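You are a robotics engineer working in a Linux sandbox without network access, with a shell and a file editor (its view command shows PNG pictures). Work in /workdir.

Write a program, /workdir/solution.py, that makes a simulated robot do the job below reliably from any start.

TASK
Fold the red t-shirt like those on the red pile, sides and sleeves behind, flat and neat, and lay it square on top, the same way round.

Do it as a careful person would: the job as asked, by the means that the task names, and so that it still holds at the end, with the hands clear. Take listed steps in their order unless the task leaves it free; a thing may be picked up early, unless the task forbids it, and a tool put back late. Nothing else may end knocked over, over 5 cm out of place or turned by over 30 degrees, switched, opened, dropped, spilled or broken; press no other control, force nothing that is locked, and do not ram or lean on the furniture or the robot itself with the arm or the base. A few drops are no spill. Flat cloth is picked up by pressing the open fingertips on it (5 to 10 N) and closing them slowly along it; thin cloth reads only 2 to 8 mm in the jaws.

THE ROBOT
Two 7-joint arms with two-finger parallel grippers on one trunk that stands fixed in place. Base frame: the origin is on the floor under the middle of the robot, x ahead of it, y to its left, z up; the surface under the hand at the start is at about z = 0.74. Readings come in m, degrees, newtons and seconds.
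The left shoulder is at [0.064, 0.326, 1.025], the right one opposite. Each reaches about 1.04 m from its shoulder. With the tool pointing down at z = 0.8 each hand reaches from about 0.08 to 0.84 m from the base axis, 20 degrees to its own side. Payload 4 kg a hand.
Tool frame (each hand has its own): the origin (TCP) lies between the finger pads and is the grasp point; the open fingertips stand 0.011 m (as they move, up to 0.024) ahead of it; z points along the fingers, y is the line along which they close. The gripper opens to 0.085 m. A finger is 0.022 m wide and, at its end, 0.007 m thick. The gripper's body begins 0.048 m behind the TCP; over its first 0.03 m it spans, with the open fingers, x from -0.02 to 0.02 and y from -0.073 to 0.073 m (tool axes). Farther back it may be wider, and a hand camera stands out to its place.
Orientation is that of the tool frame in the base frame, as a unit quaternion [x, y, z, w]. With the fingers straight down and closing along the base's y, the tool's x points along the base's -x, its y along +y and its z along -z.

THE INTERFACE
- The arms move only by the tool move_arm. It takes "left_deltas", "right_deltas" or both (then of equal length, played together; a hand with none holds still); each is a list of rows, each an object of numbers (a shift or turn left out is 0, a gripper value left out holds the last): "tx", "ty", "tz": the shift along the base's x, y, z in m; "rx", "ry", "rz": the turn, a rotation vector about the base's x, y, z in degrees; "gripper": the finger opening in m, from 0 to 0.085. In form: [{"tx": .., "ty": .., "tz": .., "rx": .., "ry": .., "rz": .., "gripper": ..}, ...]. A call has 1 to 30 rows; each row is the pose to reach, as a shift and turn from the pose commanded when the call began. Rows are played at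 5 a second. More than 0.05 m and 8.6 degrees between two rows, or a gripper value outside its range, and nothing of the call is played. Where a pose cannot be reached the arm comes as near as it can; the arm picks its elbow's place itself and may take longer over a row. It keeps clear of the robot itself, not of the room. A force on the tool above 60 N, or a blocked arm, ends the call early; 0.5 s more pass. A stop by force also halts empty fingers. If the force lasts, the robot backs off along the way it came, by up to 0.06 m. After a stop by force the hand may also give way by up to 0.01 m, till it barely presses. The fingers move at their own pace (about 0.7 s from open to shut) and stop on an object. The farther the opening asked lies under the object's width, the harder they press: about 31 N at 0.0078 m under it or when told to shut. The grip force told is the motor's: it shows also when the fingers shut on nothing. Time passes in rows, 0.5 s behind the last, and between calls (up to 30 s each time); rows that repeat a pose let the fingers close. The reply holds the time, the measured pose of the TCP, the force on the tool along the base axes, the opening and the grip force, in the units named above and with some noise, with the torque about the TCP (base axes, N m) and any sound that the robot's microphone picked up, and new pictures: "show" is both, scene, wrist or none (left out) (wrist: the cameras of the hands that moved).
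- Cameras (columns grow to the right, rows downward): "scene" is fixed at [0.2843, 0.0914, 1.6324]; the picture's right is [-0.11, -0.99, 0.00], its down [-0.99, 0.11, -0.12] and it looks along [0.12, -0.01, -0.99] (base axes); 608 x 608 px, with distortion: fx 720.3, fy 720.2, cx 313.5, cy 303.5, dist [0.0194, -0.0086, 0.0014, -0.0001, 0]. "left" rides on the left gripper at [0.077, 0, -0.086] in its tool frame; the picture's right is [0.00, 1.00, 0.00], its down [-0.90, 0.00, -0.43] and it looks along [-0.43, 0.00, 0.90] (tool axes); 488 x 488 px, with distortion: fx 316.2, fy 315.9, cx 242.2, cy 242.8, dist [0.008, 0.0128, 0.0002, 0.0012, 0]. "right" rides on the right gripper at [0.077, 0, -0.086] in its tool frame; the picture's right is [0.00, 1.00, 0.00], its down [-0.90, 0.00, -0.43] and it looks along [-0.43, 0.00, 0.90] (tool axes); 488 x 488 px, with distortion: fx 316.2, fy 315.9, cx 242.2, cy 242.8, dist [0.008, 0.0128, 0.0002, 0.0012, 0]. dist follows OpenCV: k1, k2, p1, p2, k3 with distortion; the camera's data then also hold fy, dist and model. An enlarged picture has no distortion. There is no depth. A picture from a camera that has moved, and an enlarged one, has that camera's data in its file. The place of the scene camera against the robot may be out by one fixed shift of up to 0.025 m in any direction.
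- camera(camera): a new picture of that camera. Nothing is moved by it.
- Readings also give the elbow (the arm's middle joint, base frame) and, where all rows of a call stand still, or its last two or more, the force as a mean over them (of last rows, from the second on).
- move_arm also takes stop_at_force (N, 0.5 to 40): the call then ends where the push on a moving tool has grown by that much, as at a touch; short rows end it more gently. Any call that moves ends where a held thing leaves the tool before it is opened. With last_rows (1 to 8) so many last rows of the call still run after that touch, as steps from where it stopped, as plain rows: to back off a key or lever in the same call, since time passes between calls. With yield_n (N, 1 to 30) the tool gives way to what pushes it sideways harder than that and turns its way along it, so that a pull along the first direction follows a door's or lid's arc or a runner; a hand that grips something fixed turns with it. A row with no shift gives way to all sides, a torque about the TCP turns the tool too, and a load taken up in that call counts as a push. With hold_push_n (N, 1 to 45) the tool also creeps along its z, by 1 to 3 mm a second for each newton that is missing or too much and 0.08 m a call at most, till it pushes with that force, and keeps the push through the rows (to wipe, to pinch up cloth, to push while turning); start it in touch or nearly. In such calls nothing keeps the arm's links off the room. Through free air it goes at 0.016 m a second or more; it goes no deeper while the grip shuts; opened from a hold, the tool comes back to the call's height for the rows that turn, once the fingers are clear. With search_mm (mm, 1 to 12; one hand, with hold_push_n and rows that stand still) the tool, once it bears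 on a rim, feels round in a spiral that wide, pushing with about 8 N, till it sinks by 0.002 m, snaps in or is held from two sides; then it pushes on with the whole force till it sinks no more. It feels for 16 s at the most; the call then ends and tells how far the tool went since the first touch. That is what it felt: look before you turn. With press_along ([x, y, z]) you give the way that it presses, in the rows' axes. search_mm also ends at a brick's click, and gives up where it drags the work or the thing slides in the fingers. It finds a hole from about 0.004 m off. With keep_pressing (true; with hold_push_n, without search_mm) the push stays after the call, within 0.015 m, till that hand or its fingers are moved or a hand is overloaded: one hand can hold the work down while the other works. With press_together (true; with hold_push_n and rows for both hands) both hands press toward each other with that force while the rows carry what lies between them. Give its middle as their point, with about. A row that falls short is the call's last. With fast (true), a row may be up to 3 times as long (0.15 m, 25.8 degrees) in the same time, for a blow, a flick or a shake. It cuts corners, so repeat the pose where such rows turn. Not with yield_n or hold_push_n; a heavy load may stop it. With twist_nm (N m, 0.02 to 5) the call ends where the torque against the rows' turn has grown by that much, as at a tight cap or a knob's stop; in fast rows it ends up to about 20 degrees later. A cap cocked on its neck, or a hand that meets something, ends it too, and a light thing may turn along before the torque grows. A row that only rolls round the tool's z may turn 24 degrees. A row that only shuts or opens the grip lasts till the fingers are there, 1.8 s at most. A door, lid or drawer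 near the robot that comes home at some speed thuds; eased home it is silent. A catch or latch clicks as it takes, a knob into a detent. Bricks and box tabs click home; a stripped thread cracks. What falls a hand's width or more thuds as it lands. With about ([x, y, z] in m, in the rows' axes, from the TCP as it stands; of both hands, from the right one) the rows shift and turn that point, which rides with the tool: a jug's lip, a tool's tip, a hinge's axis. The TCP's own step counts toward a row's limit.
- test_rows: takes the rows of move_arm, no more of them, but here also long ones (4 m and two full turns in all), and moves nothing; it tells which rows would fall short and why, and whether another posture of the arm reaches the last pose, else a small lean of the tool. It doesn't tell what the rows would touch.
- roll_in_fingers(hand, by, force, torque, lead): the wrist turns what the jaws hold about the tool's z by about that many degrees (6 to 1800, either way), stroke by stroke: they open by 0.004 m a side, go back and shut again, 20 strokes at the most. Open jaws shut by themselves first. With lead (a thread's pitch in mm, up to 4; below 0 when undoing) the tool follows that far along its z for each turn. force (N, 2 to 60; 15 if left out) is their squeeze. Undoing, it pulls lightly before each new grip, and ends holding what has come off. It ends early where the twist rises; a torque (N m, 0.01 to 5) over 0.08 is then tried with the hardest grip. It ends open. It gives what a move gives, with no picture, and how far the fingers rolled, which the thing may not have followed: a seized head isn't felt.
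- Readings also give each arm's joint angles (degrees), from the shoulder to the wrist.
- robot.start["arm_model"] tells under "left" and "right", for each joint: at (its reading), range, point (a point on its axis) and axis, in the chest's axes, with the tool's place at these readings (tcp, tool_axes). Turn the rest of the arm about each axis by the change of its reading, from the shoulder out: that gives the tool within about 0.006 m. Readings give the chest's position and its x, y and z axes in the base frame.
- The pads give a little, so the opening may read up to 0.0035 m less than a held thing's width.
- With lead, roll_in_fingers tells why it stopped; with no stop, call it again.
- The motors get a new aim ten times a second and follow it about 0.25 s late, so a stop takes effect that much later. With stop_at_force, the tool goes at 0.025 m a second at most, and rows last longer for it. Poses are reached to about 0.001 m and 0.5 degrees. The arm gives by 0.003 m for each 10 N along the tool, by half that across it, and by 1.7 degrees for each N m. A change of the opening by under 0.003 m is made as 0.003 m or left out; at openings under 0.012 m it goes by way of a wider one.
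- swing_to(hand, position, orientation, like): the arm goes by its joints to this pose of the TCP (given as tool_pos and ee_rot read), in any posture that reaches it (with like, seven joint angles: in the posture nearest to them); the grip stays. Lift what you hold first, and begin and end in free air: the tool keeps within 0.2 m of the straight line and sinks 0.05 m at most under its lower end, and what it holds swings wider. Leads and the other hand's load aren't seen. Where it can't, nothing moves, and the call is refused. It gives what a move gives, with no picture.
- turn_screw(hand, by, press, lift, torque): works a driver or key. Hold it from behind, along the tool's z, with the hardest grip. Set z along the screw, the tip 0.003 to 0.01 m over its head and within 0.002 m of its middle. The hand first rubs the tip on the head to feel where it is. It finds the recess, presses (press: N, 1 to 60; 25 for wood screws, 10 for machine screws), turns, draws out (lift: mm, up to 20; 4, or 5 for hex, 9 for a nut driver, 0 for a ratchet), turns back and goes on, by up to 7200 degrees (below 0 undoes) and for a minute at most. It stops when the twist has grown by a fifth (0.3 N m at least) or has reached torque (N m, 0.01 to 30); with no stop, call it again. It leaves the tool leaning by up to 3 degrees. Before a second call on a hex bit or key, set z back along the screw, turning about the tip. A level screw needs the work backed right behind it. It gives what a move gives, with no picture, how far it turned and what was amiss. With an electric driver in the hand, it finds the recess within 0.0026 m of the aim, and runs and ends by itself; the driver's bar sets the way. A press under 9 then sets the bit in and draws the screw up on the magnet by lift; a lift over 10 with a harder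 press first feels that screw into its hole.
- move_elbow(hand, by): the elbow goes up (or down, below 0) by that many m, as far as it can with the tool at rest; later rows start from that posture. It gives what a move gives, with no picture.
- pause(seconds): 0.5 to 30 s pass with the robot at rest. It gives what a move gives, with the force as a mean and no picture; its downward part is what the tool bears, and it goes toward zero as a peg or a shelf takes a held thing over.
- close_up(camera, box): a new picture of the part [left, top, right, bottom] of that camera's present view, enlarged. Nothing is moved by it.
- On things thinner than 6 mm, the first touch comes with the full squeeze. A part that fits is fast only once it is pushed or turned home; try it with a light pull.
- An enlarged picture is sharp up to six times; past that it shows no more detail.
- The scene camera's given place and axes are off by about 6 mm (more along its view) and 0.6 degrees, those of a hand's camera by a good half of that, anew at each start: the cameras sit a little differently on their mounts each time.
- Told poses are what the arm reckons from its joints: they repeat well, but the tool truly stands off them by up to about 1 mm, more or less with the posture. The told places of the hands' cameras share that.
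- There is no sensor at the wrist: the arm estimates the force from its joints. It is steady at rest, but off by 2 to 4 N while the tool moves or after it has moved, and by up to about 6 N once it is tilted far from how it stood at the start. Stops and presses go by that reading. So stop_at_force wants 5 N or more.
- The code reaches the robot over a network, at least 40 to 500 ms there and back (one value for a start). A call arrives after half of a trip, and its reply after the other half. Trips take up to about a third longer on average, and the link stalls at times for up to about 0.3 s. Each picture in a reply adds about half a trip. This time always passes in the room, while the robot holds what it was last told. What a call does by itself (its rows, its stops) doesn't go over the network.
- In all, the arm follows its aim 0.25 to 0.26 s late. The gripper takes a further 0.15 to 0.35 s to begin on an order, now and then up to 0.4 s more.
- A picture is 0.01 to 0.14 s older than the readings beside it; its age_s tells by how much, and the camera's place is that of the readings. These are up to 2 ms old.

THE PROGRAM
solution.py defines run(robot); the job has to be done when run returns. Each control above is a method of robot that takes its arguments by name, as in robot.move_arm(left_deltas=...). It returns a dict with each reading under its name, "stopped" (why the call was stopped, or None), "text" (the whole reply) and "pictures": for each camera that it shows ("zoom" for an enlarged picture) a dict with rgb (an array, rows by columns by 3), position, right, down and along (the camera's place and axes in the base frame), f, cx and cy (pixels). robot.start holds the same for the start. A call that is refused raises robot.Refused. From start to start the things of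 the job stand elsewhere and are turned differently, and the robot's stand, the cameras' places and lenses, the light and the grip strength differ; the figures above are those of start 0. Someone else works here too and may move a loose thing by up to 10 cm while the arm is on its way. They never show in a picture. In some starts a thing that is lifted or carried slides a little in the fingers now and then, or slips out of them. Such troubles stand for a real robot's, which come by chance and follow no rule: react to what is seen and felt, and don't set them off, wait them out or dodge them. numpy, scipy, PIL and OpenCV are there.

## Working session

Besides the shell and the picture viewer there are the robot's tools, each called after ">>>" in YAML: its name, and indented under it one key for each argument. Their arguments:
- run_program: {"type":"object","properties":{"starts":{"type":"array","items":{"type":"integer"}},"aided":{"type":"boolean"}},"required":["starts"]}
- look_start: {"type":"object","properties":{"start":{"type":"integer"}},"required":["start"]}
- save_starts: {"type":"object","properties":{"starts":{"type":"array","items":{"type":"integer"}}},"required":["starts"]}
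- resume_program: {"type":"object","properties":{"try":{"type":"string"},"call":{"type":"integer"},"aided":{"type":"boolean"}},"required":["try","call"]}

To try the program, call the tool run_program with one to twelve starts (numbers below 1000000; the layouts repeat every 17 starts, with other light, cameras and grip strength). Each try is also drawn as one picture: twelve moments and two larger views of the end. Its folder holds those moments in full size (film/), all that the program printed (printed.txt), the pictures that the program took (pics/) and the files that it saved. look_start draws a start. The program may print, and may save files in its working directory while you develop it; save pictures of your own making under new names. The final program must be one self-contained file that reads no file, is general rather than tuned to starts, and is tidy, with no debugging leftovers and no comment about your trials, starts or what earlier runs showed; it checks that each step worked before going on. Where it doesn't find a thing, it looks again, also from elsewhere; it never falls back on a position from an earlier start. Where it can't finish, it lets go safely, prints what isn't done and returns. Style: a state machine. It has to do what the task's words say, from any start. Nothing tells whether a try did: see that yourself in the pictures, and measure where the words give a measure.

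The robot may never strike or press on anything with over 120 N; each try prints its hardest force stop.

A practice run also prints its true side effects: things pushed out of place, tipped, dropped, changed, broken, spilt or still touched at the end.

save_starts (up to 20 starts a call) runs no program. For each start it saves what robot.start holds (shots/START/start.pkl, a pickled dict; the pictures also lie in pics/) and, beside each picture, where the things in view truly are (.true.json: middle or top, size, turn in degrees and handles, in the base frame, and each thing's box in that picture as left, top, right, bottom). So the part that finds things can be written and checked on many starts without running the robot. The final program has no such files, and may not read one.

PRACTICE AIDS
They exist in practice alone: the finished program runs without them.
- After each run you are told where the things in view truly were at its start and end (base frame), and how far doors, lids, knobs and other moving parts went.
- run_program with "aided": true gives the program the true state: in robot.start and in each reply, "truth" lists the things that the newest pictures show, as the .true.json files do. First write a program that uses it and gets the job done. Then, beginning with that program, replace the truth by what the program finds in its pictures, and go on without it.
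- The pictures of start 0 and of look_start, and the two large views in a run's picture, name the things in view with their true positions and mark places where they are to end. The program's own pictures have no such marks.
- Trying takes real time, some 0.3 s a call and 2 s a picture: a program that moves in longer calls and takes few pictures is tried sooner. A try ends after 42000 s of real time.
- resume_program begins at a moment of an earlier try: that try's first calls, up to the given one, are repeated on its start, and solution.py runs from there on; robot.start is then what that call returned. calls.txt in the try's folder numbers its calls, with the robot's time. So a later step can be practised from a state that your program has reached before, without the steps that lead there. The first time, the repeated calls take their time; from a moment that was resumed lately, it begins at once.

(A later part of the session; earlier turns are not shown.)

```bash
cd /workdir; ls; wc -l src/*.py dev/*.py; cat dev/cfg.py; cat dev/wrap.py
```

```text
dev
pics
runs
shots
solution.py
src
start0
   59 src/a_head.py
  210 src/b_arms.py
  396 src/c_see.py
  210 src/d_cell.py
  305 src/e_job.py
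    6 dev/cfg.py
    6 dev/cfg_main.py
   16 dev/col.py
   11 dev/e1.py
   26 dev/e2.py
   16 dev/e3.py
  119 dev/fake.py
   29 dev/fit.py
   11 dev/grid.py
   67 dev/lib.py
    3 dev/matplotlib_free.py
   12 dev/mont.py
   22 dev/ortho.py
   19 dev/ov.py
   17 dev/sv.py
   17 dev/t2.py
   11 dev/t_h2.py
   12 dev/t_heap.py
   13 dev/t_pile.py
   17 dev/t_table.py
   20 dev/vis.py
  104 dev/wrap.py
 1754 total
RESUME=None; RESUME_STATE=None; STOP_AT=None; RECOVER=True; TMAX=200; FILM=True; SPECIAL={}
LIMIT={'take_corner':2,'lay_by_side':5,'inspect':8,'take_opposite':4,'square_up':5}
def configure(job,k):
    job.fold=0.141; job.hem_extra=0.01; job.width=0.278; job.allowance=0.006; job.length=0.366; job.stretch=0.02; job.hold=0.64
    job.pace=0.055; job.least_shift=0; job.opening=0.04 if k%2 else 0.03
    job.grips=lambda u,s:[(u,s),(u,-s),(-u,s),(-u,-s)]+([(0,s),(0,-s),(u,0),(-u,0)] if k not in(4,13) else [])


# ================= development wrapper
import pickle, time, traceback, os
class Tap:
    def __init__(s,robot,n=0):
        s.r=robot; s.start=robot.start; s.Refused=robot.Refused; s.n=n; s.t0=time.time(); s.f=open('log.txt','a'); s.truth=[]; s.last=robot.start; s.job=None
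    def log(s,*a): print(*a,file=s.f,flush=True)
    def __getattr__(s,name):
        f=getattr(s.r,name)
        def call(**kw):
            extra=False
            if name=='move_arm' and kw.get('show','none')=='none' and min(s.last['left_width'],s.last['right_width'])<0.02 and FILM: kw['show']='scene'
            try: rep=f(**kw)
            except s.Refused as e: s.log('REFUSED',name,e); raise
            s.n+=1
            if 'left_width' in rep: s.last=rep
            r=s.last; rows=len(kw.get('left_deltas') or kw.get('right_deltas') or [])
            hs=[h for h in HANDS if h+'_deltas' in kw or kw.get('hand')==h]
            s.log(f"{s.n} {rep.get('time_s',0):.1f}s/{time.time()-s.t0:.0f} {name[:4]}{rows}{'F' if 'stop_at_force' in kw else ''}",*[f"{h[0]}{np.round(r[h+'_tool_pos'],4).tolist()} w{r[h+'_width']*1000:.1f} F{r[h+'_contact_force']} g{r[h+'_grip_force']:.0f} J{np.round(r[h+'_joint angles']).astype(int).tolist()}".replace(', ',',') for h in hs],(rep.get('stopped') or '')[:70],*[l[:150] for l in rep.get('text','').split('\n') if 'reach' in l or 'short' in l or 'sound' in l])
            if 'truth' in rep and rep.get('pictures'):
                t=rep['truth']; t=t['things'] if isinstance(t,dict) else t
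                s.truth.append((s.n,t))
                for x in t:
                    if x['name']=='red t-shirt': s.log('      T',f"neck{x['neck']} own{x['own_corners']} top{x['top_z']} open{x['lies_open']}".replace(', ',','))
            return rep
        return call
def snapshot(job,state,n):
    d={k:v for k,v in vars(job).items() if k!='arms'}
    a={k:v for k,v in vars(job.arms).items() if k!='robot'}
    def enc(v):
        if isinstance(v,(Pose,Arm,Frame,Packet,Pattern)): return ('@',type(v).__name__,{k:enc(x) for k,x in vars(v).items()})
        if isinstance(v,dict): return {k:enc(x) for k,x in v.items() if k not in('pictures','truth')}
        if isinstance(v,(Blob,TopView)) or callable(v): return None
        return v
    pickle.dump((enc(d),enc(a),state,n),open(f'state_{n:03d}_{state}.pkl','wb'))
def restore(job,path,tap):
    def dec(v):
        if isinstance(v,tuple) and len(v)==3 and isinstance(v[0],str) and v[0]=='@':
            o=object.__new__(globals()[v[1]]); vars(o).update({k:dec(x) for k,x in v[2].items()}); return o
        if isinstance(v,dict): return {k:dec(x) for k,x in v.items()}
        return v
    d,a,state,n=pickle.load(open(path,'rb'))
    vars(job).update(dec(d)); vars(job.arms).update(dec(a)); tap.n=n
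    return state
def dump_view(view,name,marks=(),blob=None):
    im=np.clip(np.dstack([view.grey*(1-view.red*.9),view.grey*(1-view.red*.9),view.grey*(1+2.2*view.red)])*1.15,0,255).astype(np.uint8)
    if blob is not None:
        ij=np.round((blob.outline-view.low)/view.cell).astype(int); im[ij[::3,0],ij[::3,1]]=(255,255,0)
    for m in marks:
        i,j=np.round((np.asarray(m)-view.low)/view.cell).astype(int); cv2.circle(im,(int(j),int(i)),2,(0,255,0),-1)
    cv2.imwrite(name,im[::-1,::-1])
def run(robot):
    tap=Tap(robot)
    if RESUME:
        tap.start=pickle.load(open('/workdir/shots/0/start.pkl','rb'))
    job=Job(tap); state='survey'
    if RESUME: state=restore(job,RESUME,tap); state=RESUME_STATE or state
    k=int(os.getcwd().split('start')[-1].split('_')[0]) if 'start' in os.getcwd() else 0
    configure(job,k)
    cloth=job.cloth
    def cloth2(pictures,near,*a,**kw):
        pickle.dump((pictures,near,a,kw),open(f'look_{tap.n:03d}.pkl','wb'))
        b=cloth(pictures,near,*a,**kw); return b
    job.cloth=cloth2
    pinch=job.pinch
    def pinch2(places,*a,**kw):
        tap.log('   pinch',{h:(np.round(p[0],3).tolist(),round(heading(p[1]))) for h,p in places.items()},kw); return pinch(places,*a,**kw)
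    tension=job.tension
    def tension2():
        t=tension(); tap.log('   tension',round(t,1),'span',round(norm(job.arms.pos('left')-job.arms.pos('right')),3)); return t
    job.tension=tension2
    sides=job.sides
    def sides2(shirt):
        out=sides(shirt); al=find_sides(shirt)
        tap.log('   sides',[(round(1000*float(x.doubt),1),bool(x.foot),round(heading(x.top.up)),round(heading(x.top.out))) for x in al[:3]],'print',round(shirt.print_area,4),'area',round(shirt.area,3))
        return out
    job.sides=sides2
    job.note=lambda *a: tap.log('  ',*a)
    job.keep=lambda pics,c: pickle.dump((pics,c,(),{'height':0.05}),open(f'look_{tap.n:03d}.pkl','wb'))
    lane=job.plan_lane
    def lane2(*a):
        l,t=lane(*a); tap.log('   lane',a,l.corner.round(3),round(heading(l.back)),'travel',round(t,2)); return l,t
    job.plan_lane=lane2
    job.pinch=pinch2
    try:
        count={}
        while state and state!=STOP_AT:
            count[state]=count.get(state,0)+1
            if count[state]>LIMIT.get(state,3): print('too often',state); break
            if tap.last.get('time_s',0)>TMAX and state in('take_corner','take_opposite','lay_diagonal','lay_by_side'): print('too late',state); break
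            if state in SPECIAL: SPECIAL[state](job,tap); break
            tap.log('==',state); snapshot(job,state,tap.n)
            try: nxt=getattr(job,state)()
            except Setback as e:
                tap.log('SETBACK',e); print('setback in',state,e)
                if not RECOVER: break
                nxt=job.recover(getattr(job,state),e)
            if state=='survey': tap.log('table',job.table.corner.round(3),round(heading(job.table.back),1),round(job.table.depth,3),'pile',job.pile.centre.round(3),round(heading(job.pile.up)-90,1),round(job.pile.width,3),round(job.pile.length,3),'print',round(job.print_area,4))
            state=nxt and nxt.__name__
        if state: snapshot(job,state,tap.n)
    except Exception as e:
        tap.log(traceback.format_exc()); print('error in',state,repr(e)[:100])
    pickle.dump(tap.truth,open('truth.pkl','wb'))
```

```bash
cd /workdir; cat src/e_job.py
```

```text
# ---------------------------------------------------------------- the job

class Job(Bench):
    """The states of the job; each one does its step and names the next."""

    def __init__(self, robot):
        super().__init__(robot)
        self.first = None
        self.by_corner = False
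        self.laid = None
        self.way = -1
        self.fresh = True

    def survey(self):
        arms = self.arms
        sides = {"left": 0.36, "right": -0.36}
        for hand, y in sides.items():
            arms.swing(hand, Pose((0.4, y, 1.3), yaw=180, lean=20))
        pictures = []
        for x, lean in ((0.38, 12), (0.62, 35)):
            self.go({h: Pose((x, y, 1.3), 180, OPEN, lean) for h, y in sides.items()}, show="wrist")
            pictures += arms.pictures(HANDS)
        further = [("right", (0.4, -0.8)), ("right", (0.75, -0.7)), ("right", (0.2, -0.8)), ("left", (0.5, 0.0))]
        for _ in range(7):
            view = TopView(pictures, self.level, cell=0.004)
            blobs = view.blobs()
            cut = [blob.centre for blob in blobs[:2] if not blob.whole]
            if len(blobs) >= 2 and not cut:
                pile, shirt = sorted(blobs[:2], key=lambda blob: fit_packet(blob).misfit)
                self.table, left_seen = find_table(view, shirt.centre)
                if left_seen:
                    self.pile = fit_packet(pile)
                    self.measure_pile()
                    self.spot = shirt.centre
                    return self.take_corner
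                if self.table:
                    cut = [self.table.point(-0.05, 0.3)]
            if not cut and not further:
                break
            hand, place = ("left" if cut[0][1] > 0 else "right", cut[0]) if cut else further.pop(0)
            pictures += self.look({hand: np.array(place)})
        raise GiveUp("the table, the shirt and the pile were not all found")

    def measure_pile(self):
        pictures = self.look({"right": self.pile.centre}, height=0.45, left=self.aside("left"))
        view = TopView(pictures, self.level + 0.03, self.pile.centre - 0.36, self.pile.centre + 0.36, 0.002)
        blobs = view.blobs(self.table)
        if not blobs:
            raise Setback("the pile is not where it was")
        blob = min(blobs, key=lambda blob: norm(blob.centre - self.pile.centre))
        self.pile, self.print_area = fit_packet(blob), blob.print_area

    def take_corner(self):
        """One hand takes the corner that stands out most from the crumpled shirt."""
        hand = "left" if self.beyond("left", self.spot, 0.86) == 0 else "right"
        pictures = self.look({hand: self.spot}, height=0.42, **{other(hand): self.aside(other(hand))})
        heap = self.cloth(pictures, self.spot, height=0.006, cell=0.002)
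        hidden = heap.view.sample(heap.view.grow(heap.view.seen, -0.015), heap.outline) < 0.5
        tip = heap.sharpest(5 * np.maximum(self.beyond(hand, heap.outline, 0.82) - 0.08, 0) + hidden
                            + (self.table.margin(heap.outline) < 0.01) + (self.pile.distance(heap.outline) < 0.04))
        self.pinch({hand: heap.grip_for(tip, 0.032)}, opening=0.032, thick=0.008)
        self.first, self.by_corner, self.fresh = hand, self.fresh, False
        return self.take_opposite

    def take_opposite(self):
        """Hangs the shirt from one hand and lays out its lower end; the other hand takes the tip."""
        first, second = self.first, other(self.first)
        plans, tails = [], self.places()
        for angle in range(-45, 46, 15):
            way = toward(heading(self.table.along) + angle) * (-1 if first == "left" else 1)
            cost = (3 * self.beyond(first, tails, 0.76) + 3 * self.beyond(second, tails + 0.12 * way, 0.6)
                    + 3 * self.beyond(first, tails + 0.54 * way, 0.8) + 4 * np.maximum(0.14 - self.room(tails), 0)
                    + 4 * np.maximum(0.05 - self.room(tails + 0.54 * way), 0)
                    + 0.1 * norm(tails + 0.2 * way - [0.45, 0]) + 0.002 * abs(angle))
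            plans.append((cost.min(), tails[cost.argmin()], way))
        _, tail, way = min(plans, key=lambda plan: plan[0])
        self.spot = tail + 0.2 * way
        self.go({first: [self.arms.pose[first].raised(0.1 * (self.arms.pos(first)[2] < self.level + 0.3)),
                         self.carrying(first, tail, 0.83, -way)]}, step=[0.05, 0.09], rest=2)
        self.go({first: self.carrying(first, tail + 0.54 * way, 0.3, -way)}, step=0.06)
        guess = tail + 0.1 * way
        strip = self.cloth(self.look({second: guess}, height=0.33), guess, reach=0.3)
        self.pinch_tip(second, strip.tip(-way)[0], -way)
        if self.by_corner:
            self.way = -1
            return self.lay_diagonal
        self.release([first])
        self.go({first: self.aside(first)})
        self.first, self.by_corner = second, True
        return self.take_opposite

    def lay_diagonal(self):
        """Held by opposite corners and laid down, the shirt shows its collar and one whole side."""
        self.hang_and_lay(self.way, 0.68, 0.56, reach=0.76, drop=0.07)
        self.laid = "diagonal"
        return self.inspect

    def overview(self, backs=(0.16, -0.16), height=0.003):
        """The whole shirt, from several places above it."""
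        pictures = []
        for _ in range(3):
            for back in backs:
                middle = self.spot + back * self.table.back
                pictures += self.look({"left": middle - 0.2 * self.table.along,
                                       "right": middle + 0.2 * self.table.along}, 0.48)
            shirt = self.cloth(pictures, self.spot, reach=0.65, height=height)
            self.spot = shirt.centre
            if shirt.whole:
                break
        return shirt

    def sides(self, shirt):
        sides = find_sides(shirt) if shirt.area > 0.12 else []
        return [side for side in sides if side.doubt < (0.014 if side.foot else 0.0108)]

    def inspect(self):
        """Looks how the shirt lies, and takes it by what lies open."""
        shirt = self.overview()
        sides = self.sides(shirt)
        if not sides:
            return self.take_corner
        side = min(sides, key=lambda side: side.doubt + 0.001 * side.top.out @ self.table.back + 0.002 * (not side.foot))
        top, foot = side.top, side.foot
        face_up = shirt.print_area > 0.0005 or self.laid in ("side", "fold")
        if self.laid == "diagonal" and not face_up and self.way < 0:
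            tips = [shirt.tip(way) for way in (-self.table.along, self.table.along)]
            self.pinch({hand: (tip + 0.02 * inward, inward) for hand, (tip, inward, _) in zip(HANDS, tips)}, thick=0.004)
            self.way = 1
            return self.lay_diagonal
        open_front = shirt.print_area > 0.6 * self.print_area
        if self.laid == "fold" and open_front and foot and self.take_second_fold(shirt, top):
            return self.tuck_second_side
        shoulder = shirt.edge(top.point((self.fold, 0.58)), top.up) - 0.022 * top.up
        if foot:
            hem = shirt.edge(foot.point((self.fold + self.hem_extra, 0.06)), -foot.up) + 0.02 * foot.up
        else:
            hem = side.corner + 0.02 * unit(shirt.points[norm(shirt.points - side.corner) < 0.04].mean(0) - side.corner)
        left, right = sorted((hem, shoulder), key=heading, reverse=True)
        self.pinch({"left": (left, right - left), "right": (right, left - right)}, opening=self.opening)
        self.way = np.sign(top.out @ left_of(right - left)) * (1 if face_up else -1)
        self.laid = "fold" if face_up and foot else "side"
        return self.lay_by_side

    def lay_by_side(self):
        """Held along a fold's line, the side hangs behind the body and is laid under it."""
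        self.hang_and_lay(self.way, self.hold, 0.53)
        return self.inspect

    def take_second_fold(self, shirt, top):
        """If the shirt lies flat with a true first fold, pinches both ends of the second fold's line."""
        rim = np.concatenate([Pattern.TOP, Pattern.FOOT])
        flat = top.refined(shirt, rim)
        ups = np.linspace(0.06, 0.6, 10)
        edge = np.array([shirt.edge(flat.point((0, up)), -flat.out) for up in ups])
        slope, start = np.polyfit(ups, edge, 1)
        errors = (flat.origin - edge) @ flat.out - self.width / 2
        bow = norm(edge - start - ups[:, None] * slope).max()
        self.note("first fold", flat.misfit(shirt, rim).round(4), errors.round(3), bow.round(3))
        if flat.misfit(shirt, rim) > 0.006 or abs(errors[-1]) > 0.025 or abs(errors[0]) > 0.035 or bow > 0.015:
            return False
        self.up = unit(slope)
        self.out = flat.mirror * left_of(self.up)
        line = start + 0.33 * slope + (self.width + self.allowance) * self.out
        ends = [shirt.edge(line, way) - 0.021 * way for way in (self.up, -self.up)]
        left, right = sorted(ends, key=heading, reverse=True)
        self.spot = line - self.width / 2 * self.out
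        self.pinch({"left": (left, right - left), "right": (right, left - right)}, opening=self.opening)
        return True

    def half_holds(self, middle, up):
        """Where the hands take the strip by its half line."""
        return {hand: middle + sign * (self.width / 2 - 0.018) * left_of(up) for hand, sign in zip(HANDS, (1, -1))}

    def tuck_second_side(self):
        """Lifts the fold's line until the side hangs behind it, lays that under the body, and
        draws the strip on to where both hands reach its half line."""
        left, right = (self.arms.pose[hand].pos[:2] for hand in HANDS)
        span = self.span()

        def poses(run, height, stretch=self.stretch):
            return self.abreast((left + right) / 2 + run * self.out, unit(right - left), span + stretch, height)
        runs = np.arange(0, 0.3, 0.01)
        holds = self.half_holds(self.spot + runs[:, None] * self.out, self.up)
        cost = 0.02 * runs + sum(self.beyond(hand, xy, 0.68) + np.maximum(0.34 - xy[:, 0], 0) for hand, xy in holds.items())
        for end in (left, right):
            cost += 3 * np.maximum(0.06 - self.room(end + runs[:, None] * self.out), 0)
        run = runs[cost.argmin()]
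        self.spot = self.spot + run * self.out
        self.laid = None
        self.go(self.through(poses(-0.04, 0.08), poses(-0.13, 0.19), poses(-0.235, 0.245)), step=0.05, rest=1)
        self.go(self.through(poses(-0.1, 0.14), poses(-0.03, 0.055), poses(run - 0.02, 0.045), poses(run - 0.005, 0.034, 0)),
                step=0.04)
        self.release(HANDS)
        return self.fold_in_half

    def nearest_lay(self):
        """The place nearest to the pile's top at which both hands can lay the packet down."""
        top = Packet(self.pile.centre, self.pile.up, self.width, self.length)
        for shift in np.arange(self.least_shift, 0.8, 0.01):
            goal = top.moved(shift * top.side)
            far, near = (goal.point(way * goal.length / 2, goal.width / 2 - 0.018) for way in (1, -1))
            if self.beyond("left", far, 1.01) + self.beyond("left", near, 0.95) < 0.002:
                break
        return top if shift < 0.03 else goal

    def fold_in_half(self):
        """Lifts the strip by its half line, turns it and lays it down with the collar's half on top."""
        arms = self.arms
        self.measure_pile()
        pile = self.pile
        shirt = self.overview(backs=(0.06, -0.1), height=0.006)
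        strip = fit_packet(shirt, self.up)
        self.note("strip", strip.width.round(3), strip.length.round(3), round(strip.misfit, 4))
        mark = shirt.mark(strip.point(0.12, 0))
        if mark is None or strip.misfit > 0.01 or abs(strip.width - self.width) > 0.025:
            raise Setback("the sides are not folded true")
        packet = Packet(strip.point((strip.length - self.length) / 2, 0), strip.up, self.width, self.length)
        self.mark = packet.local(mark[0]), mark[1] - heading(strip.up)
        line = packet.point(-self.length / 2 - self.allowance, 0)
        turn = wrap(heading(pile.up) - heading(strip.up))
        goal = self.nearest_lay()
        start, end = goal.point(goal.length / 2, 0), goal.point(0.012 - goal.length / 2, 0)
        places = {hand: (shirt.edge(line, way) - 0.018 * way, -way) for hand, way in zip(HANDS, (strip.side, -strip.side))}
        ends = self.half_holds(end, goal.up)
        self.pinch(places, self.opening, thick=0.006,
                   yaws={hand: self.turning_yaw(hand, xy, ends[hand], way, turn) for hand, (xy, way) in places.items()})
        self.packet = goal
        span = self.span() + 0.008
        middle = (arms.pos("left") + arms.pos("right"))[:2] / 2
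        floor = 0.04 * (pile.distance(goal.centre) < 0.12)

        def poses(place, height, share=1.0):
            return self.abreast(place, toward(heading(strip.up) - 90 + share * turn), span, height)
        climb = ((0, 0, 0.1), (0.12, 0.05, 0.27), (0.35, 0.3, 0.44), (0.7, 0.7, 0.43 + floor), (1, 1, 0.41 + floor))
        self.go(self.through(*(poses(middle + way * (start - middle), height, share) for way, share, height in climb)),
                step=0.055, rest=3)
        last = poses(end, floor + 0.04)
        last["left"] = last["left"].raised(-floor * (pile.distance(last["left"].pos) > 0.03))
        self.go(self.through(poses(start - 0.03 * goal.up, floor + 0.37), poses(end + 0.035 * goal.up, floor + 0.07), last),
                step=0.045)
        self.release(HANDS)
        return self.square_up

    def find_packet(self):
        """Where the folded shirt lies, told by its print."""
        place, slant = self.mark
        packet = self.packet
        near = packet.point(*place)
        pictures = self.look({"right": near}, height=0.42, left=self.aside("left"))
        self.keep(pictures, near)
        for _ in range(2):
            height = 0.012 + 0.04 * np.clip(0.5 - self.pile.distance(near) / 0.1, 0, 1)
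            blobs = TopView(pictures, self.level + height, near - 0.4, near + 0.4, 0.002).blobs(self.table)
            mark = blobs[0].mark(near) if blobs else None
            if mark is None:
                raise Setback("the folded shirt does not show its print")
            near = mark[0]
        packet = packet.moved(0, wrap(mark[1] - slant - heading(packet.up), 180))
        return packet.moved(near - packet.point(*place))

    def square_up(self):
        """Draws the folded shirt by an edge or a corner until it lies square on the pile."""
        packet = self.packet = self.find_packet()
        goal = Packet(self.pile.centre, self.pile.up, self.width, self.length)
        self.note("packet", np.round(goal.local(packet.centre), 3), round(wrap(heading(packet.up) - heading(goal.up)), 1),
                  round(packet.offset(goal), 3))
        if packet.offset(goal) < 0.02:
            return None
        up, side = self.length / 2 - 0.018, self.width / 2 - 0.018
        plans = []
        for place in self.grips(up, side):
            start, end = packet.point(*place), goal.point(*place)
            if unit(end - start) @ unit(start - packet.centre) > 0.45:
                plans.append((packet.drawn(place, end).offset(goal) + self.beyond("right", start, 0.8), place))
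        _, place = min(plans, default=(0, (0, -side)))
        start, end = packet.point(*place), goal.point(*place)
        self.note("drag", np.round(place, 2), np.round(end - start, 3))
        inward = unit(packet.centre - start)
        self.pinch({"right": (start, inward)}, 0.032, thick=0.012 + 0.04 * (self.pile.distance(start) < 0.03))
        self.packet = packet.drawn(place, end)
        inward = unit(self.packet.centre - end)
        self.go({"right": [self.carrying("right", xy, height, inward) for xy, height in
                           ((start + 0.15 * (end - start), 0.09), (start + 0.9 * (end - start), 0.09), (end, 0.078))]}, step=0.025)
        self.release(["right"])
        return self.square_up

    def recover(self, state, setback):
        """The state from which to go on after a setback."""
        arms = self.arms
        if isinstance(setback, Missed):
            return state
        holding = [hand for hand in HANDS if arms.holds(hand)]
        self.laid = None
        if len(holding) == 1 and not isinstance(setback, Stuck):
            self.first, self.by_corner = holding[0], self.by_corner and state == self.take_opposite
            free = other(self.first)
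            self.go({free: [arms.pose[free].raised(0.08).but(grip=OPEN), self.aside(free)]})
            return self.take_opposite
        self.release(HANDS)
        if isinstance(setback, Stuck):
            for hand in HANDS:
                arms.swing(hand, self.aside(hand))
        return self.inspect
```

```bash
cd /workdir; cat src/a_head.py src/b_arms.py src/d_cell.py
```

```text
"""Unfolds a crumpled t-shirt, folds it like those on the pile and lays it on top."""
import cv2
import numpy as np
from scipy import ndimage, optimize
from scipy.spatial.transform import Rotation

HANDS = ("left", "right")
OPEN = 0.085
FINGERS_DOWN = Rotation.from_quat([0, 1, 0, 0])


class Setback(Exception):
    """A step did not work; the state machine looks again and goes on from what it sees."""


class Missed(Setback):
    """A pinch got no cloth; nothing was lifted, so the step can be tried again."""


class Stuck(Setback):
    """An arm did not get where it was sent."""


class GiveUp(Exception):
    """The job cannot be finished."""


def norm(v):
    return np.linalg.norm(v, axis=-1)


def unit(v):
    v = np.asarray(v, float)
    return v / max(norm(v), 1e-9)


def heading(v):
    return float(np.degrees(np.arctan2(v[1], v[0])))


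def toward(degrees):
    return np.array([np.cos(np.radians(degrees)), np.sin(np.radians(degrees))])


def left_of(v):
    return np.array([-v[1], v[0]])


def wrap(degrees, period=360.0):
    return (degrees + period / 2) % period - period / 2


def at(xy, z):
    return np.array([xy[0], xy[1], z], float)


def other(hand):
    return HANDS[hand == "left"]


# ---------------------------------------------------------------- moving

def finger_reach(opening):
    """How far the fingertips stand ahead of the TCP: they swing forward as they close."""
    return np.sqrt(0.0578 ** 2 - (opening / 2 - 0.0054) ** 2) - 0.0333


class Pose:
    """A place for the TCP. `yaw` turns the hand about its fingers (at 180 they close along y,
    with the camera on the far side); `lean` tilts the fingers away from the shoulder and
    `tilt` toward a direction on the table, in degrees."""

    def __init__(self, pos, yaw=None, grip=None, lean=0.0, tilt=(0.0, 0.0)):
        self.pos = np.array(pos, float)
        self.yaw, self.grip, self.lean = yaw, grip, lean
        self.tilt = np.array(tilt, float)

    def but(self, **changes):
        return Pose(**{**vars(self), **changes})

    def raised(self, by):
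        return self.but(pos=self.pos + [0, 0, by])

    def blend(self, goal, t):
        def mix(a, b):
            return a + (b - a) * t
        return Pose(mix(self.pos, goal.pos), mix(self.yaw, goal.yaw), goal.grip,
                    mix(self.lean, goal.lean), mix(self.tilt, goal.tilt))


class Arm:
    """What one arm can reach, and how its hand has to lean to get there."""

    def __init__(self, model, chest):
        points = np.array(model["point"])
        self.shoulder = np.array([*points[0][:2], points[1][2]]) + chest
        self.upper = norm(points[3] - points[1])
        self.fore = norm(points[5] - points[3])
        self.hand = norm(np.array(model["tcp"]) - points[5])

    def radius(self, xy):
        return norm(np.asarray(xy)[..., :2] - self.shoulder[:2])

    def azimuth(self, xy):
        return heading(np.asarray(xy)[:2] - self.shoulder[:2])

    def spare(self, pos):
        """How much farther the stretched arm could reach."""
        return self.upper + self.fore + self.hand - 0.025 - norm(np.asarray(pos) - self.shoulder)

    def strain(self, pos, tilts):
        """How far elbow and wrist would be beyond their easy ranges with each of these tilts."""
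        angle = np.radians(norm(tilts))
        fingers = np.column_stack([np.radians(tilts) * np.sinc(angle / np.pi)[:, None], -np.cos(angle)])
        wrist = pos - self.shoulder - self.hand * fingers
        out, span = norm(wrist[:, :2]) + 1e-9, norm(wrist)
        cosine = (span ** 2 + self.fore ** 2 - self.upper ** 2) / (2 * span * self.fore)
        slope = np.arctan2(wrist[:, 2], out) - np.arccos(np.clip(cosine, -1, 1))
        forearm = np.column_stack([wrist[:, :2] * (np.cos(slope) / out)[:, None], np.sin(slope)])
        bend = np.degrees(np.arccos(np.clip((forearm * fingers).sum(1), -1, 1)))
        return np.maximum.reduce([span - (self.upper + self.fore - 0.018), 0.275 - span, (bend - 106) / 300, 0 * span])

    def easy_tilt(self, pose):
        """The pose's tilt, leant in or out as far as the arm needs."""
        extra = np.arange(-60, 135, 0.25)
        tilts = pose.tilt + (pose.lean + extra)[:, None] * toward(self.azimuth(pose.pos))
        return tilts[np.argmin(self.strain(pose.pos, tilts) + 1e-6 * np.abs(extra))]

    def orientation(self, pose):
        tilt = np.radians(self.easy_tilt(pose))
        return (Rotation.from_rotvec([tilt[1], -tilt[0], 0])
                * Rotation.from_euler("z", pose.yaw, degrees=True) * FINGERS_DOWN)

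    def overlook(self, xy, z, level):
        """A pose at height z from which the hand's camera sees this place past the fingers."""
        out = toward(self.azimuth(xy))
        for radius in np.arange(max(self.radius(xy), 0.27), 0.24, -0.02):
            pos = at(self.shoulder[:2] + radius * out, z)
            lean = self.easy_tilt(Pose(pos)) @ out
            slant = np.degrees(np.arctan2(self.radius(xy) - radius - 0.04, z + 0.1 - level))
            if self.spare(pos) > 0.03 and lean <= slant + 16:
                break
        return Pose(pos, self.yaw_for(xy), OPEN, lean=max(lean, slant + 14))

    def yaw_for(self, xy, wish=None):
        """The yaw nearest to `wish` that the wrist allows there; by default the middle of its range."""
        middle = self.azimuth(xy) + 180
        return middle if wish is None else float(np.clip(wish, middle - 160, middle + 160))


class Arms:
    """Both arms, moved together through lists of poses."""

    def __init__(self, robot):
        self.robot = robot
        self.reading = dict(robot.start)
        chest = np.array(robot.start["chest position"])
        self.arm = {h: Arm(robot.start["arm_model"][h], chest) for h in HANDS}
        self.pose = {}
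        self.sent = {}

    def __getitem__(self, hand):
        return self.arm[hand]

    def pos(self, hand):
        return np.array(self.reading[hand + "_tool_pos"], float)

    def rot(self, hand):
        return Rotation.from_quat(self.reading[hand + "_ee_rot"])

    def width(self, hand):
        return self.reading[hand + "_width"]

    def force(self, hand):
        return np.array(self.reading[hand + "_contact_force"], float)

    def swing(self, hand, pose):
        """Goes to the pose with the elbow up and the wrist's joints near their middles."""
        turn = self.arm[hand].orientation(pose)
        like = [-self.arm[hand].azimuth(pose.pos), 0, 0, 65, 0, 95, 0]
        self.reading.update(self.robot.swing_to(hand=hand, position=pose.pos.tolist(),
                                                orientation=turn.as_quat().tolist(), like=like))
        self.pose[hand] = pose.but(grip=self.width(hand))
        self.sent[hand] = (pose.pos, turn)

    def _leg(self, starts, goals, step, turn):
        """Rows from one pose to the next, for all hands in step."""
        fine = np.linspace(0, 1, 25)
        need = np.zeros(len(fine) - 1)
        for hand, goal in goals.items():
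            poses = [starts[hand].blend(goal, t) for t in fine]
            turns = Rotation.concatenate([self.arm[hand].orientation(p) for p in poses])
            angles = np.degrees((turns[1:] * turns[:-1].inv()).magnitude())
            shift = norm(goal.pos - starts[hand].pos) / len(need)
            need = np.maximum(need, np.maximum(angles / turn, shift / step))
        total = np.concatenate([[0], np.cumsum(need + 1e-9)])
        count = max(1, int(np.ceil(total[-1] - 1e-3)))
        times = np.interp(np.linspace(0, total[-1], count + 1)[1:], total, fine)
        return [{h: starts[h].blend(goals[h], t) for h in goals} for t in times]

    def rows(self, ways, step, turn):
        now = {h: self.pose[h] for h in ways}
        rows = []
        for k in range(max(map(len, ways.values()))):
            goals = {}
            for hand, way in ways.items():
                goal = way[min(k, len(way) - 1)]
                goals[hand] = goal.but(yaw=now[hand].yaw if goal.yaw is None else goal.yaw,
                                       grip=now[hand].grip if goal.grip is None else goal.grip)
            rows += self._leg(now, goals, step[min(k, len(step) - 1)], turn)
            now = goals
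        return rows

    def move(self, ways, step=0.048, turn=14, rest=0, **options):
        """Moves the hands through their poses, `step` m a row (one value, or one for each leg).
        Returns the reason if the call was stopped on the way, else None."""
        ways = {h: w if isinstance(w, list) else [w] for h, w in ways.items()}
        rows = self.rows(ways, np.atleast_1d(step), 6.5 if "stop_at_force" in options else turn)
        rows += [rows[-1]] * rest
        show = options.pop("show", "none")
        for first in range(0, len(rows), 30):
            part = rows[first:first + 30]
            stop = self._play(part, show=show if first + 30 >= len(rows) else "none", **options)
            if stop:
                return stop
        return None

    def _play(self, rows, **options):
        deltas, fast = {}, False
        for hand in rows[0]:
            base_pos, base_turn = last_pos, last_turn = self.sent[hand]
            deltas[hand + "_deltas"] = []
            for pose in (row[hand] for row in rows):
                turn = self.arm[hand].orientation(pose)
                fast |= bool(norm(pose.pos - last_pos) > 0.0495
                             or np.degrees((turn * last_turn.inv()).magnitude()) > 8.4)
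                last_pos, last_turn = pose.pos, turn
                values = [*(pose.pos - base_pos), *(turn * base_turn.inv()).as_rotvec(degrees=True),
                          np.clip(pose.grip, 0, OPEN)]
                deltas[hand + "_deltas"].append(
                    dict(zip(("tx", "ty", "tz", "rx", "ry", "rz", "gripper"), map(float, values))))
        if fast:
            options["fast"] = True
        reply = self.robot.move_arm(**deltas, **options)
        self.reading.update(reply)
        stop = reply["stopped"]
        if not stop and any(norm(self.pos(hand) - pose.pos) > 0.035 for hand, pose in rows[-1].items()):
            stop = "a hand fell short"
        for hand, pose in rows[-1].items():
            if stop:
                turn = self.rot(hand).inv()
                pose = min([row[hand] for row in reversed(rows)] + [self.pose[hand]],
                           key=lambda p: norm(p.pos - self.pos(hand))
                           + 0.1 * (self.arm[hand].orientation(p) * turn).magnitude())
                pose = pose.but(pos=self.pos(hand))
            self.pose[hand] = pose
            loaded = norm(self.force(hand)) > 6 and not stop
            self.sent[hand] = ((pose.pos, self.arm[hand].orientation(pose)) if loaded
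                               else (self.pos(hand), self.rot(hand)))
        return stop

    def pictures(self, hands):
        """The hand cameras' pictures of the last call, each with its gripper's opening."""
        shown = self.reading["pictures"]
        return [dict(shown[hand], opening=self.width(hand)) for hand in hands]

    def holds(self, hand):
        return 0.0008 < self.width(hand) < 0.03 and self.pose[hand].grip == 0



# ---------------------------------------------------------------- skills

class Bench:
    """The work place as far as it is known, and what the hands can do there."""

    def __init__(self, robot):
        self.arms = Arms(robot)
        self.level = 0.74
        self.table = None
        self.pile = None
        self.spot = None
        self.twist = {}

    def above(self, xy, height):
        return at(xy, self.level + height)

    def room(self, xy):
        """The distance from the table's edges and from the pile."""
        return np.minimum(self.table.margin(xy), self.pile.distance(xy))

    def places(self, step=0.015):
        along, back = np.meshgrid(np.arange(0.0, 1.4, step), np.arange(0.0, self.table.depth, step))
        return self.table.point(along.ravel(), back.ravel())

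    def beyond(self, hand, xy, radius):
        """How far the places lie outside the region in which that hand works with ease."""
        arm = self.arms[hand]
        r, offset = arm.radius(xy), xy - arm.shoulder[:2]
        across = offset[..., 1] * (-1 if hand == "left" else 1)
        limits = [r - radius, 0.28 - r, np.minimum(0.27 - xy[..., 0], 0.6 - np.abs(xy[..., 1])),
                  0.24 * across - 0.97 * offset[..., 0], self.table.local(xy)[1] - self.table.depth + 0.1]
        return np.maximum(limits, 0).sum(0)

    def aside(self, hand):
        """A pose out of the other hand's way."""
        arm = self.arms[hand]
        pos = self.above(arm.shoulder[:2] + ([0.33, 0.0] if hand == "left" else [0.3, -0.32]), 0.45)
        return Pose(pos, arm.yaw_for(pos), OPEN, lean=10)

    def go(self, ways, step=0.09, **options):
        """A move that has to arrive, with everything still in the hands that were to keep it."""
        holding = [hand for hand in HANDS if self.arms.holds(hand)]
        stop = self.arms.move(ways, step, **options)
        for hand in holding:
            if self.arms.pose[hand].grip == 0 and not self.arms.holds(hand):
                raise Setback(f"the cloth slipped out of the {hand} hand")
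        if stop and "stop_at_force" not in options:
            raise Stuck(stop)
        return stop

    @staticmethod
    def through(*stations):
        """The ways of the hands through stations, each of which has a pose for every hand."""
        return {hand: [station[hand] for station in stations] for hand in stations[0]}

    def look(self, targets, height=0.52, **others):
        """Pictures of places on the table, one for each hand named."""
        poses = {hand: self.arms[hand].overlook(xy, self.level + height, self.level) for hand, xy in targets.items()}
        self.go({**poses, **others}, step=0.12, show="wrist")
        return self.arms.pictures(targets)

    def cloth(self, pictures, near, reach=0.5, height=0.003, cell=0.003):
        """The shirt, or its part around `near`, as these pictures show it."""
        view = TopView(pictures, self.level + height, near - reach, near + reach, cell)
        blobs = view.blobs(self.table, self.pile.distance(view.xy) < 0.025, least=0.0006)
        if not blobs:
            raise Setback("no cloth in view")
        return min(blobs, key=lambda blob: norm(blob.points - near).min() - 2 * blob.area)

    def pinch_pose(self, hand, xy, inward, opening, yaw=None):
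        """The pose at which both fingertips touch the table around xy. They close across `inward`
        as nearly as the arm's reach allows, with the hand turned about as `yaw` if that is given."""
        arm = self.arms[hand]
        near = arm.yaw_for(xy) if yaw is None else yaw
        wish = near + wrap(heading(inward) - near, 180)
        turns, leans = (grid.ravel() for grid in np.meshgrid(np.arange(-90, 91, 3.0), np.arange(-50, 51, 1.0)))
        middle = arm.yaw_for(xy)
        yaws = np.clip(wish + turns, middle - 160, middle + 160)
        tilts = leans[:, None] * toward(yaws).T
        strain = arm.strain(self.above(xy, finger_reach(opening)), tilts)
        best = np.argmin(np.abs(yaws - wish) + 1.2 * np.abs(leans) + 1e5 * strain)
        if strain[best] > 0.005:
            raise Setback("the cloth lies out of reach")
        lean = np.radians(abs(leans[best]))
        back = finger_reach(opening) * np.sin(lean) - min(0.057 * lean, 0.008)
        pos = self.above(xy - back * unit(tilts[best]), finger_reach(opening) * np.cos(lean) + 0.011 * np.sin(lean))
        return Pose(pos, yaws[best], opening, tilt=tilts[best])

    def pinch(self, places, opening=0.04, thick=0.002, yaws=None):
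        """Presses the open fingertips on the cloth and shuts them slowly along it. `places` holds
        for each hand the point and the way in which the cloth is to leave the fingers."""
        arms = self.arms
        poses = {hand: self.pinch_pose(hand, xy, inward, opening, (yaws or {}).get(hand))
                 for hand, (xy, inward) in places.items()}
        self.go({hand: [pose.raised(thick + 0.05), pose.raised(thick + 0.012)] for hand, pose in poses.items()},
                step=[0.09, 0.04])
        ways = {}
        grips = np.linspace(opening, 0, int(np.ceil(opening / 0.011)) + 1)[1:]
        for hand, pose in poses.items():
            if not self.go({hand: pose.raised(-0.014)}, 0.005, stop_at_force=6):
                raise Setback("the fingers did not meet the table")
            self.twist[hand] = pose.yaw - heading(places[hand][1])
            ways[hand] = [arms.pose[hand].raised(finger_reach(grip) - finger_reach(opening) - 0.002
                                                 + 0.0006 * (k % 2)).but(grip=grip) for k, grip in enumerate(grips)]
        self.go(ways, step=0.04, rest=3)
        stalled = [hand for hand in places if arms.reading[hand + "_grip_force"] < 5]
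        if stalled:
            arms.move(self.lift(stalled, 0.003), rest=3)
        if not all(arms.holds(hand) for hand in places):
            self.release(places)
            raise Missed("the fingers pinched nothing")

    def pinch_tip(self, hand, tip, way):
        """Looks closely at a corner of the cloth that points along `way`, and pinches it."""
        for _ in range(3):
            pose = self.pinch_pose(hand, tip, way, OPEN)
            self.go({hand: pose.but(pos=pose.pos - 0.13 * self.arms[hand].orientation(pose).apply([0, 0, 1]))},
                    show="wrist")
            blob = self.cloth(self.arms.pictures([hand]), tip, reach=0.14, height=0.006, cell=0.0015)
            tip, inward, cut = blob.tip(way)
            if not cut:
                return self.pinch({hand: (tip + 0.022 * inward, inward)}, thick=0.004)
        raise Setback("the corner is not where it was seen")

    def release(self, hands, opening=0.035, rise=0.1):
        """Opens the fingers where they are and draws them back off the cloth."""
        ways = {}
        for hand in hands:
            pose = self.arms.pose[hand]
            away = unit([0, 0, 1] - self.arms.rot(hand).apply([0, 0, 1])) * (pose.pos[2] < self.level + 0.3)
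            ways[hand] = [pose.but(pos=pose.pos + way * away, grip=opening)
                          for way in (0.001, 0.002, 0.003, 0.005, 0.025, rise)]
        self.go(ways, step=[0.04] * 5 + [0.08])

    def lift(self, hands, height=0.04):
        return {hand: self.arms.pose[hand].raised(height) for hand in hands}

    def carrying(self, hand, xy, height, pull):
        """A pose for a hand that holds cloth, turned so that the cloth leaves it along `pull`."""
        now = self.arms.pose[hand].yaw
        return Pose(self.above(xy, height),
                    self.arms[hand].yaw_for(xy, now + wrap(heading(pull) + self.twist[hand] - now)))

    def turning_yaw(self, hand, start, end, inward, turn):
        """The yaw for a pinch from which the hand can turn with the cloth, its camera clear of the table."""
        arm = self.arms[hand]
        tilt = arm.easy_tilt(Pose(self.above(end, 0.05)))

        def cost(yaw):
            return (abs(arm.yaw_for(start, yaw) - yaw) + abs(arm.yaw_for(end, yaw + turn) - yaw - turn)
                    + max(tilt @ toward(yaw + turn) - 10, 0) + 0.01 * abs(yaw - arm.yaw_for(start)))
        return min(heading(inward) + 180 * np.arange(-1, 4), key=cost)

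    def abreast(self, middle, along, span, height):
        """Poses of both hands that hold cloth between them; `along` runs from the left to the right one."""
        return {hand: self.carrying(hand, middle - sign * span / 2 * along, height, sign * along)
                for hand, sign in zip(HANDS, (1, -1))}

    def span(self):
        return norm(self.arms.pose["right"].pos - self.arms.pose["left"].pos)

    def tension(self):
        """How hard the cloth between the hands pulls them together."""
        way = unit(self.arms.pos("right") - self.arms.pos("left"))
        return float((self.arms.force("left") - self.arms.force("right")) @ way / 2)

    def plan_lane(self, way, span, hang, reach):
        """Where to lay cloth that hangs from both hands, moving away from the robot (`way` 1) or
        toward it (-1). Gives a frame at the middle of the held edge and how far the hands can travel."""
        ends = dict(zip(HANDS, (-span / 2, span / 2)))
        overhang = {"left": 0.03, "right": 0.085}
        origins = self.places()
        plans = []
        for angle in range(-60, 61, 5):
            lanes = Frame(origins, toward(heading(self.table.back) + angle))
            cost = 0.0004 * abs(angle) + 1.5 * np.maximum(0.03 - self.room(lanes.point(0, -way * hang)), 0)
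            for hand, end in ends.items():
                for along, into, radius, weight in ((end, 0, reach, 2), (end, 0.29, 0.72, 1), (end, hang - 0.12, 0.9, 2),
                                                    (end, hang, 0.9, 0.5), (0, 0.14, 0.62, 0.3), (end, hang / 2, 0, 0.02)):
                    cost += weight * self.beyond(hand, lanes.point(along, -way * into), radius)
                for extra, into in ((0.02, 0), (overhang[hand], 0.2), (overhang[hand] / 2, 0.4)):
                    cost += 3 * np.maximum(0.025 - self.room(lanes.point(end + np.sign(end) * extra, -way * into)), 0)
            cost += 3 * np.maximum(span / 2 + 0.1 - (self.pile.centre - origins) @ lanes.along, 0)
            plans.append((cost.min(), Frame(origins[cost.argmin()], lanes.back)))
        lane = min(plans, key=lambda plan: plan[0])[1]
        travels = np.arange(hang, 0.3, -0.01)
        excess = sum(self.beyond(hand, lane.point(end + 0 * travels, -way * travels), 0.92) for hand, end in ends.items())
        return lane, travels[np.argmin(excess)]

    def hang_and_lay(self, way, span, hang, reach=0.85, drop=0.035):
        """Lifts the cloth by the two pinches, spreads it and lays it down so that it trails
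        behind the hands."""
        lane, travel = self.plan_lane(way, span, hang, reach)
        self.spot = lane.point(0, -way * 0.22)

        def poses(into, height, span):
            return self.abreast(lane.point(0, -way * into), lane.along, span, height)
        safe = min(span, max(self.span() + 0.01, span - 0.12))
        self.go(self.through(self.lift(HANDS), poses(travel, hang, safe)), step=[0.04, 0.075], rest=2 * (safe == span))
        for _ in range(2):
            if self.span() > span - 0.003 or not self.go(poses(travel, hang, span), 0.01, stop_at_force=6):
                break
            if self.tension() > 3.5:
                break
        span = self.span() - np.clip((self.tension() - 4) / 400, 0, 0.03)
        self.go(self.through(poses(travel - 0.03, hang - 0.03, span), poses(min(travel - 0.04, 0.4), 0.41, span),
                             poses(0.04, drop + 0.025, span), poses(0, drop, span - 0.02)), step=self.pace)
        self.release(HANDS)
```

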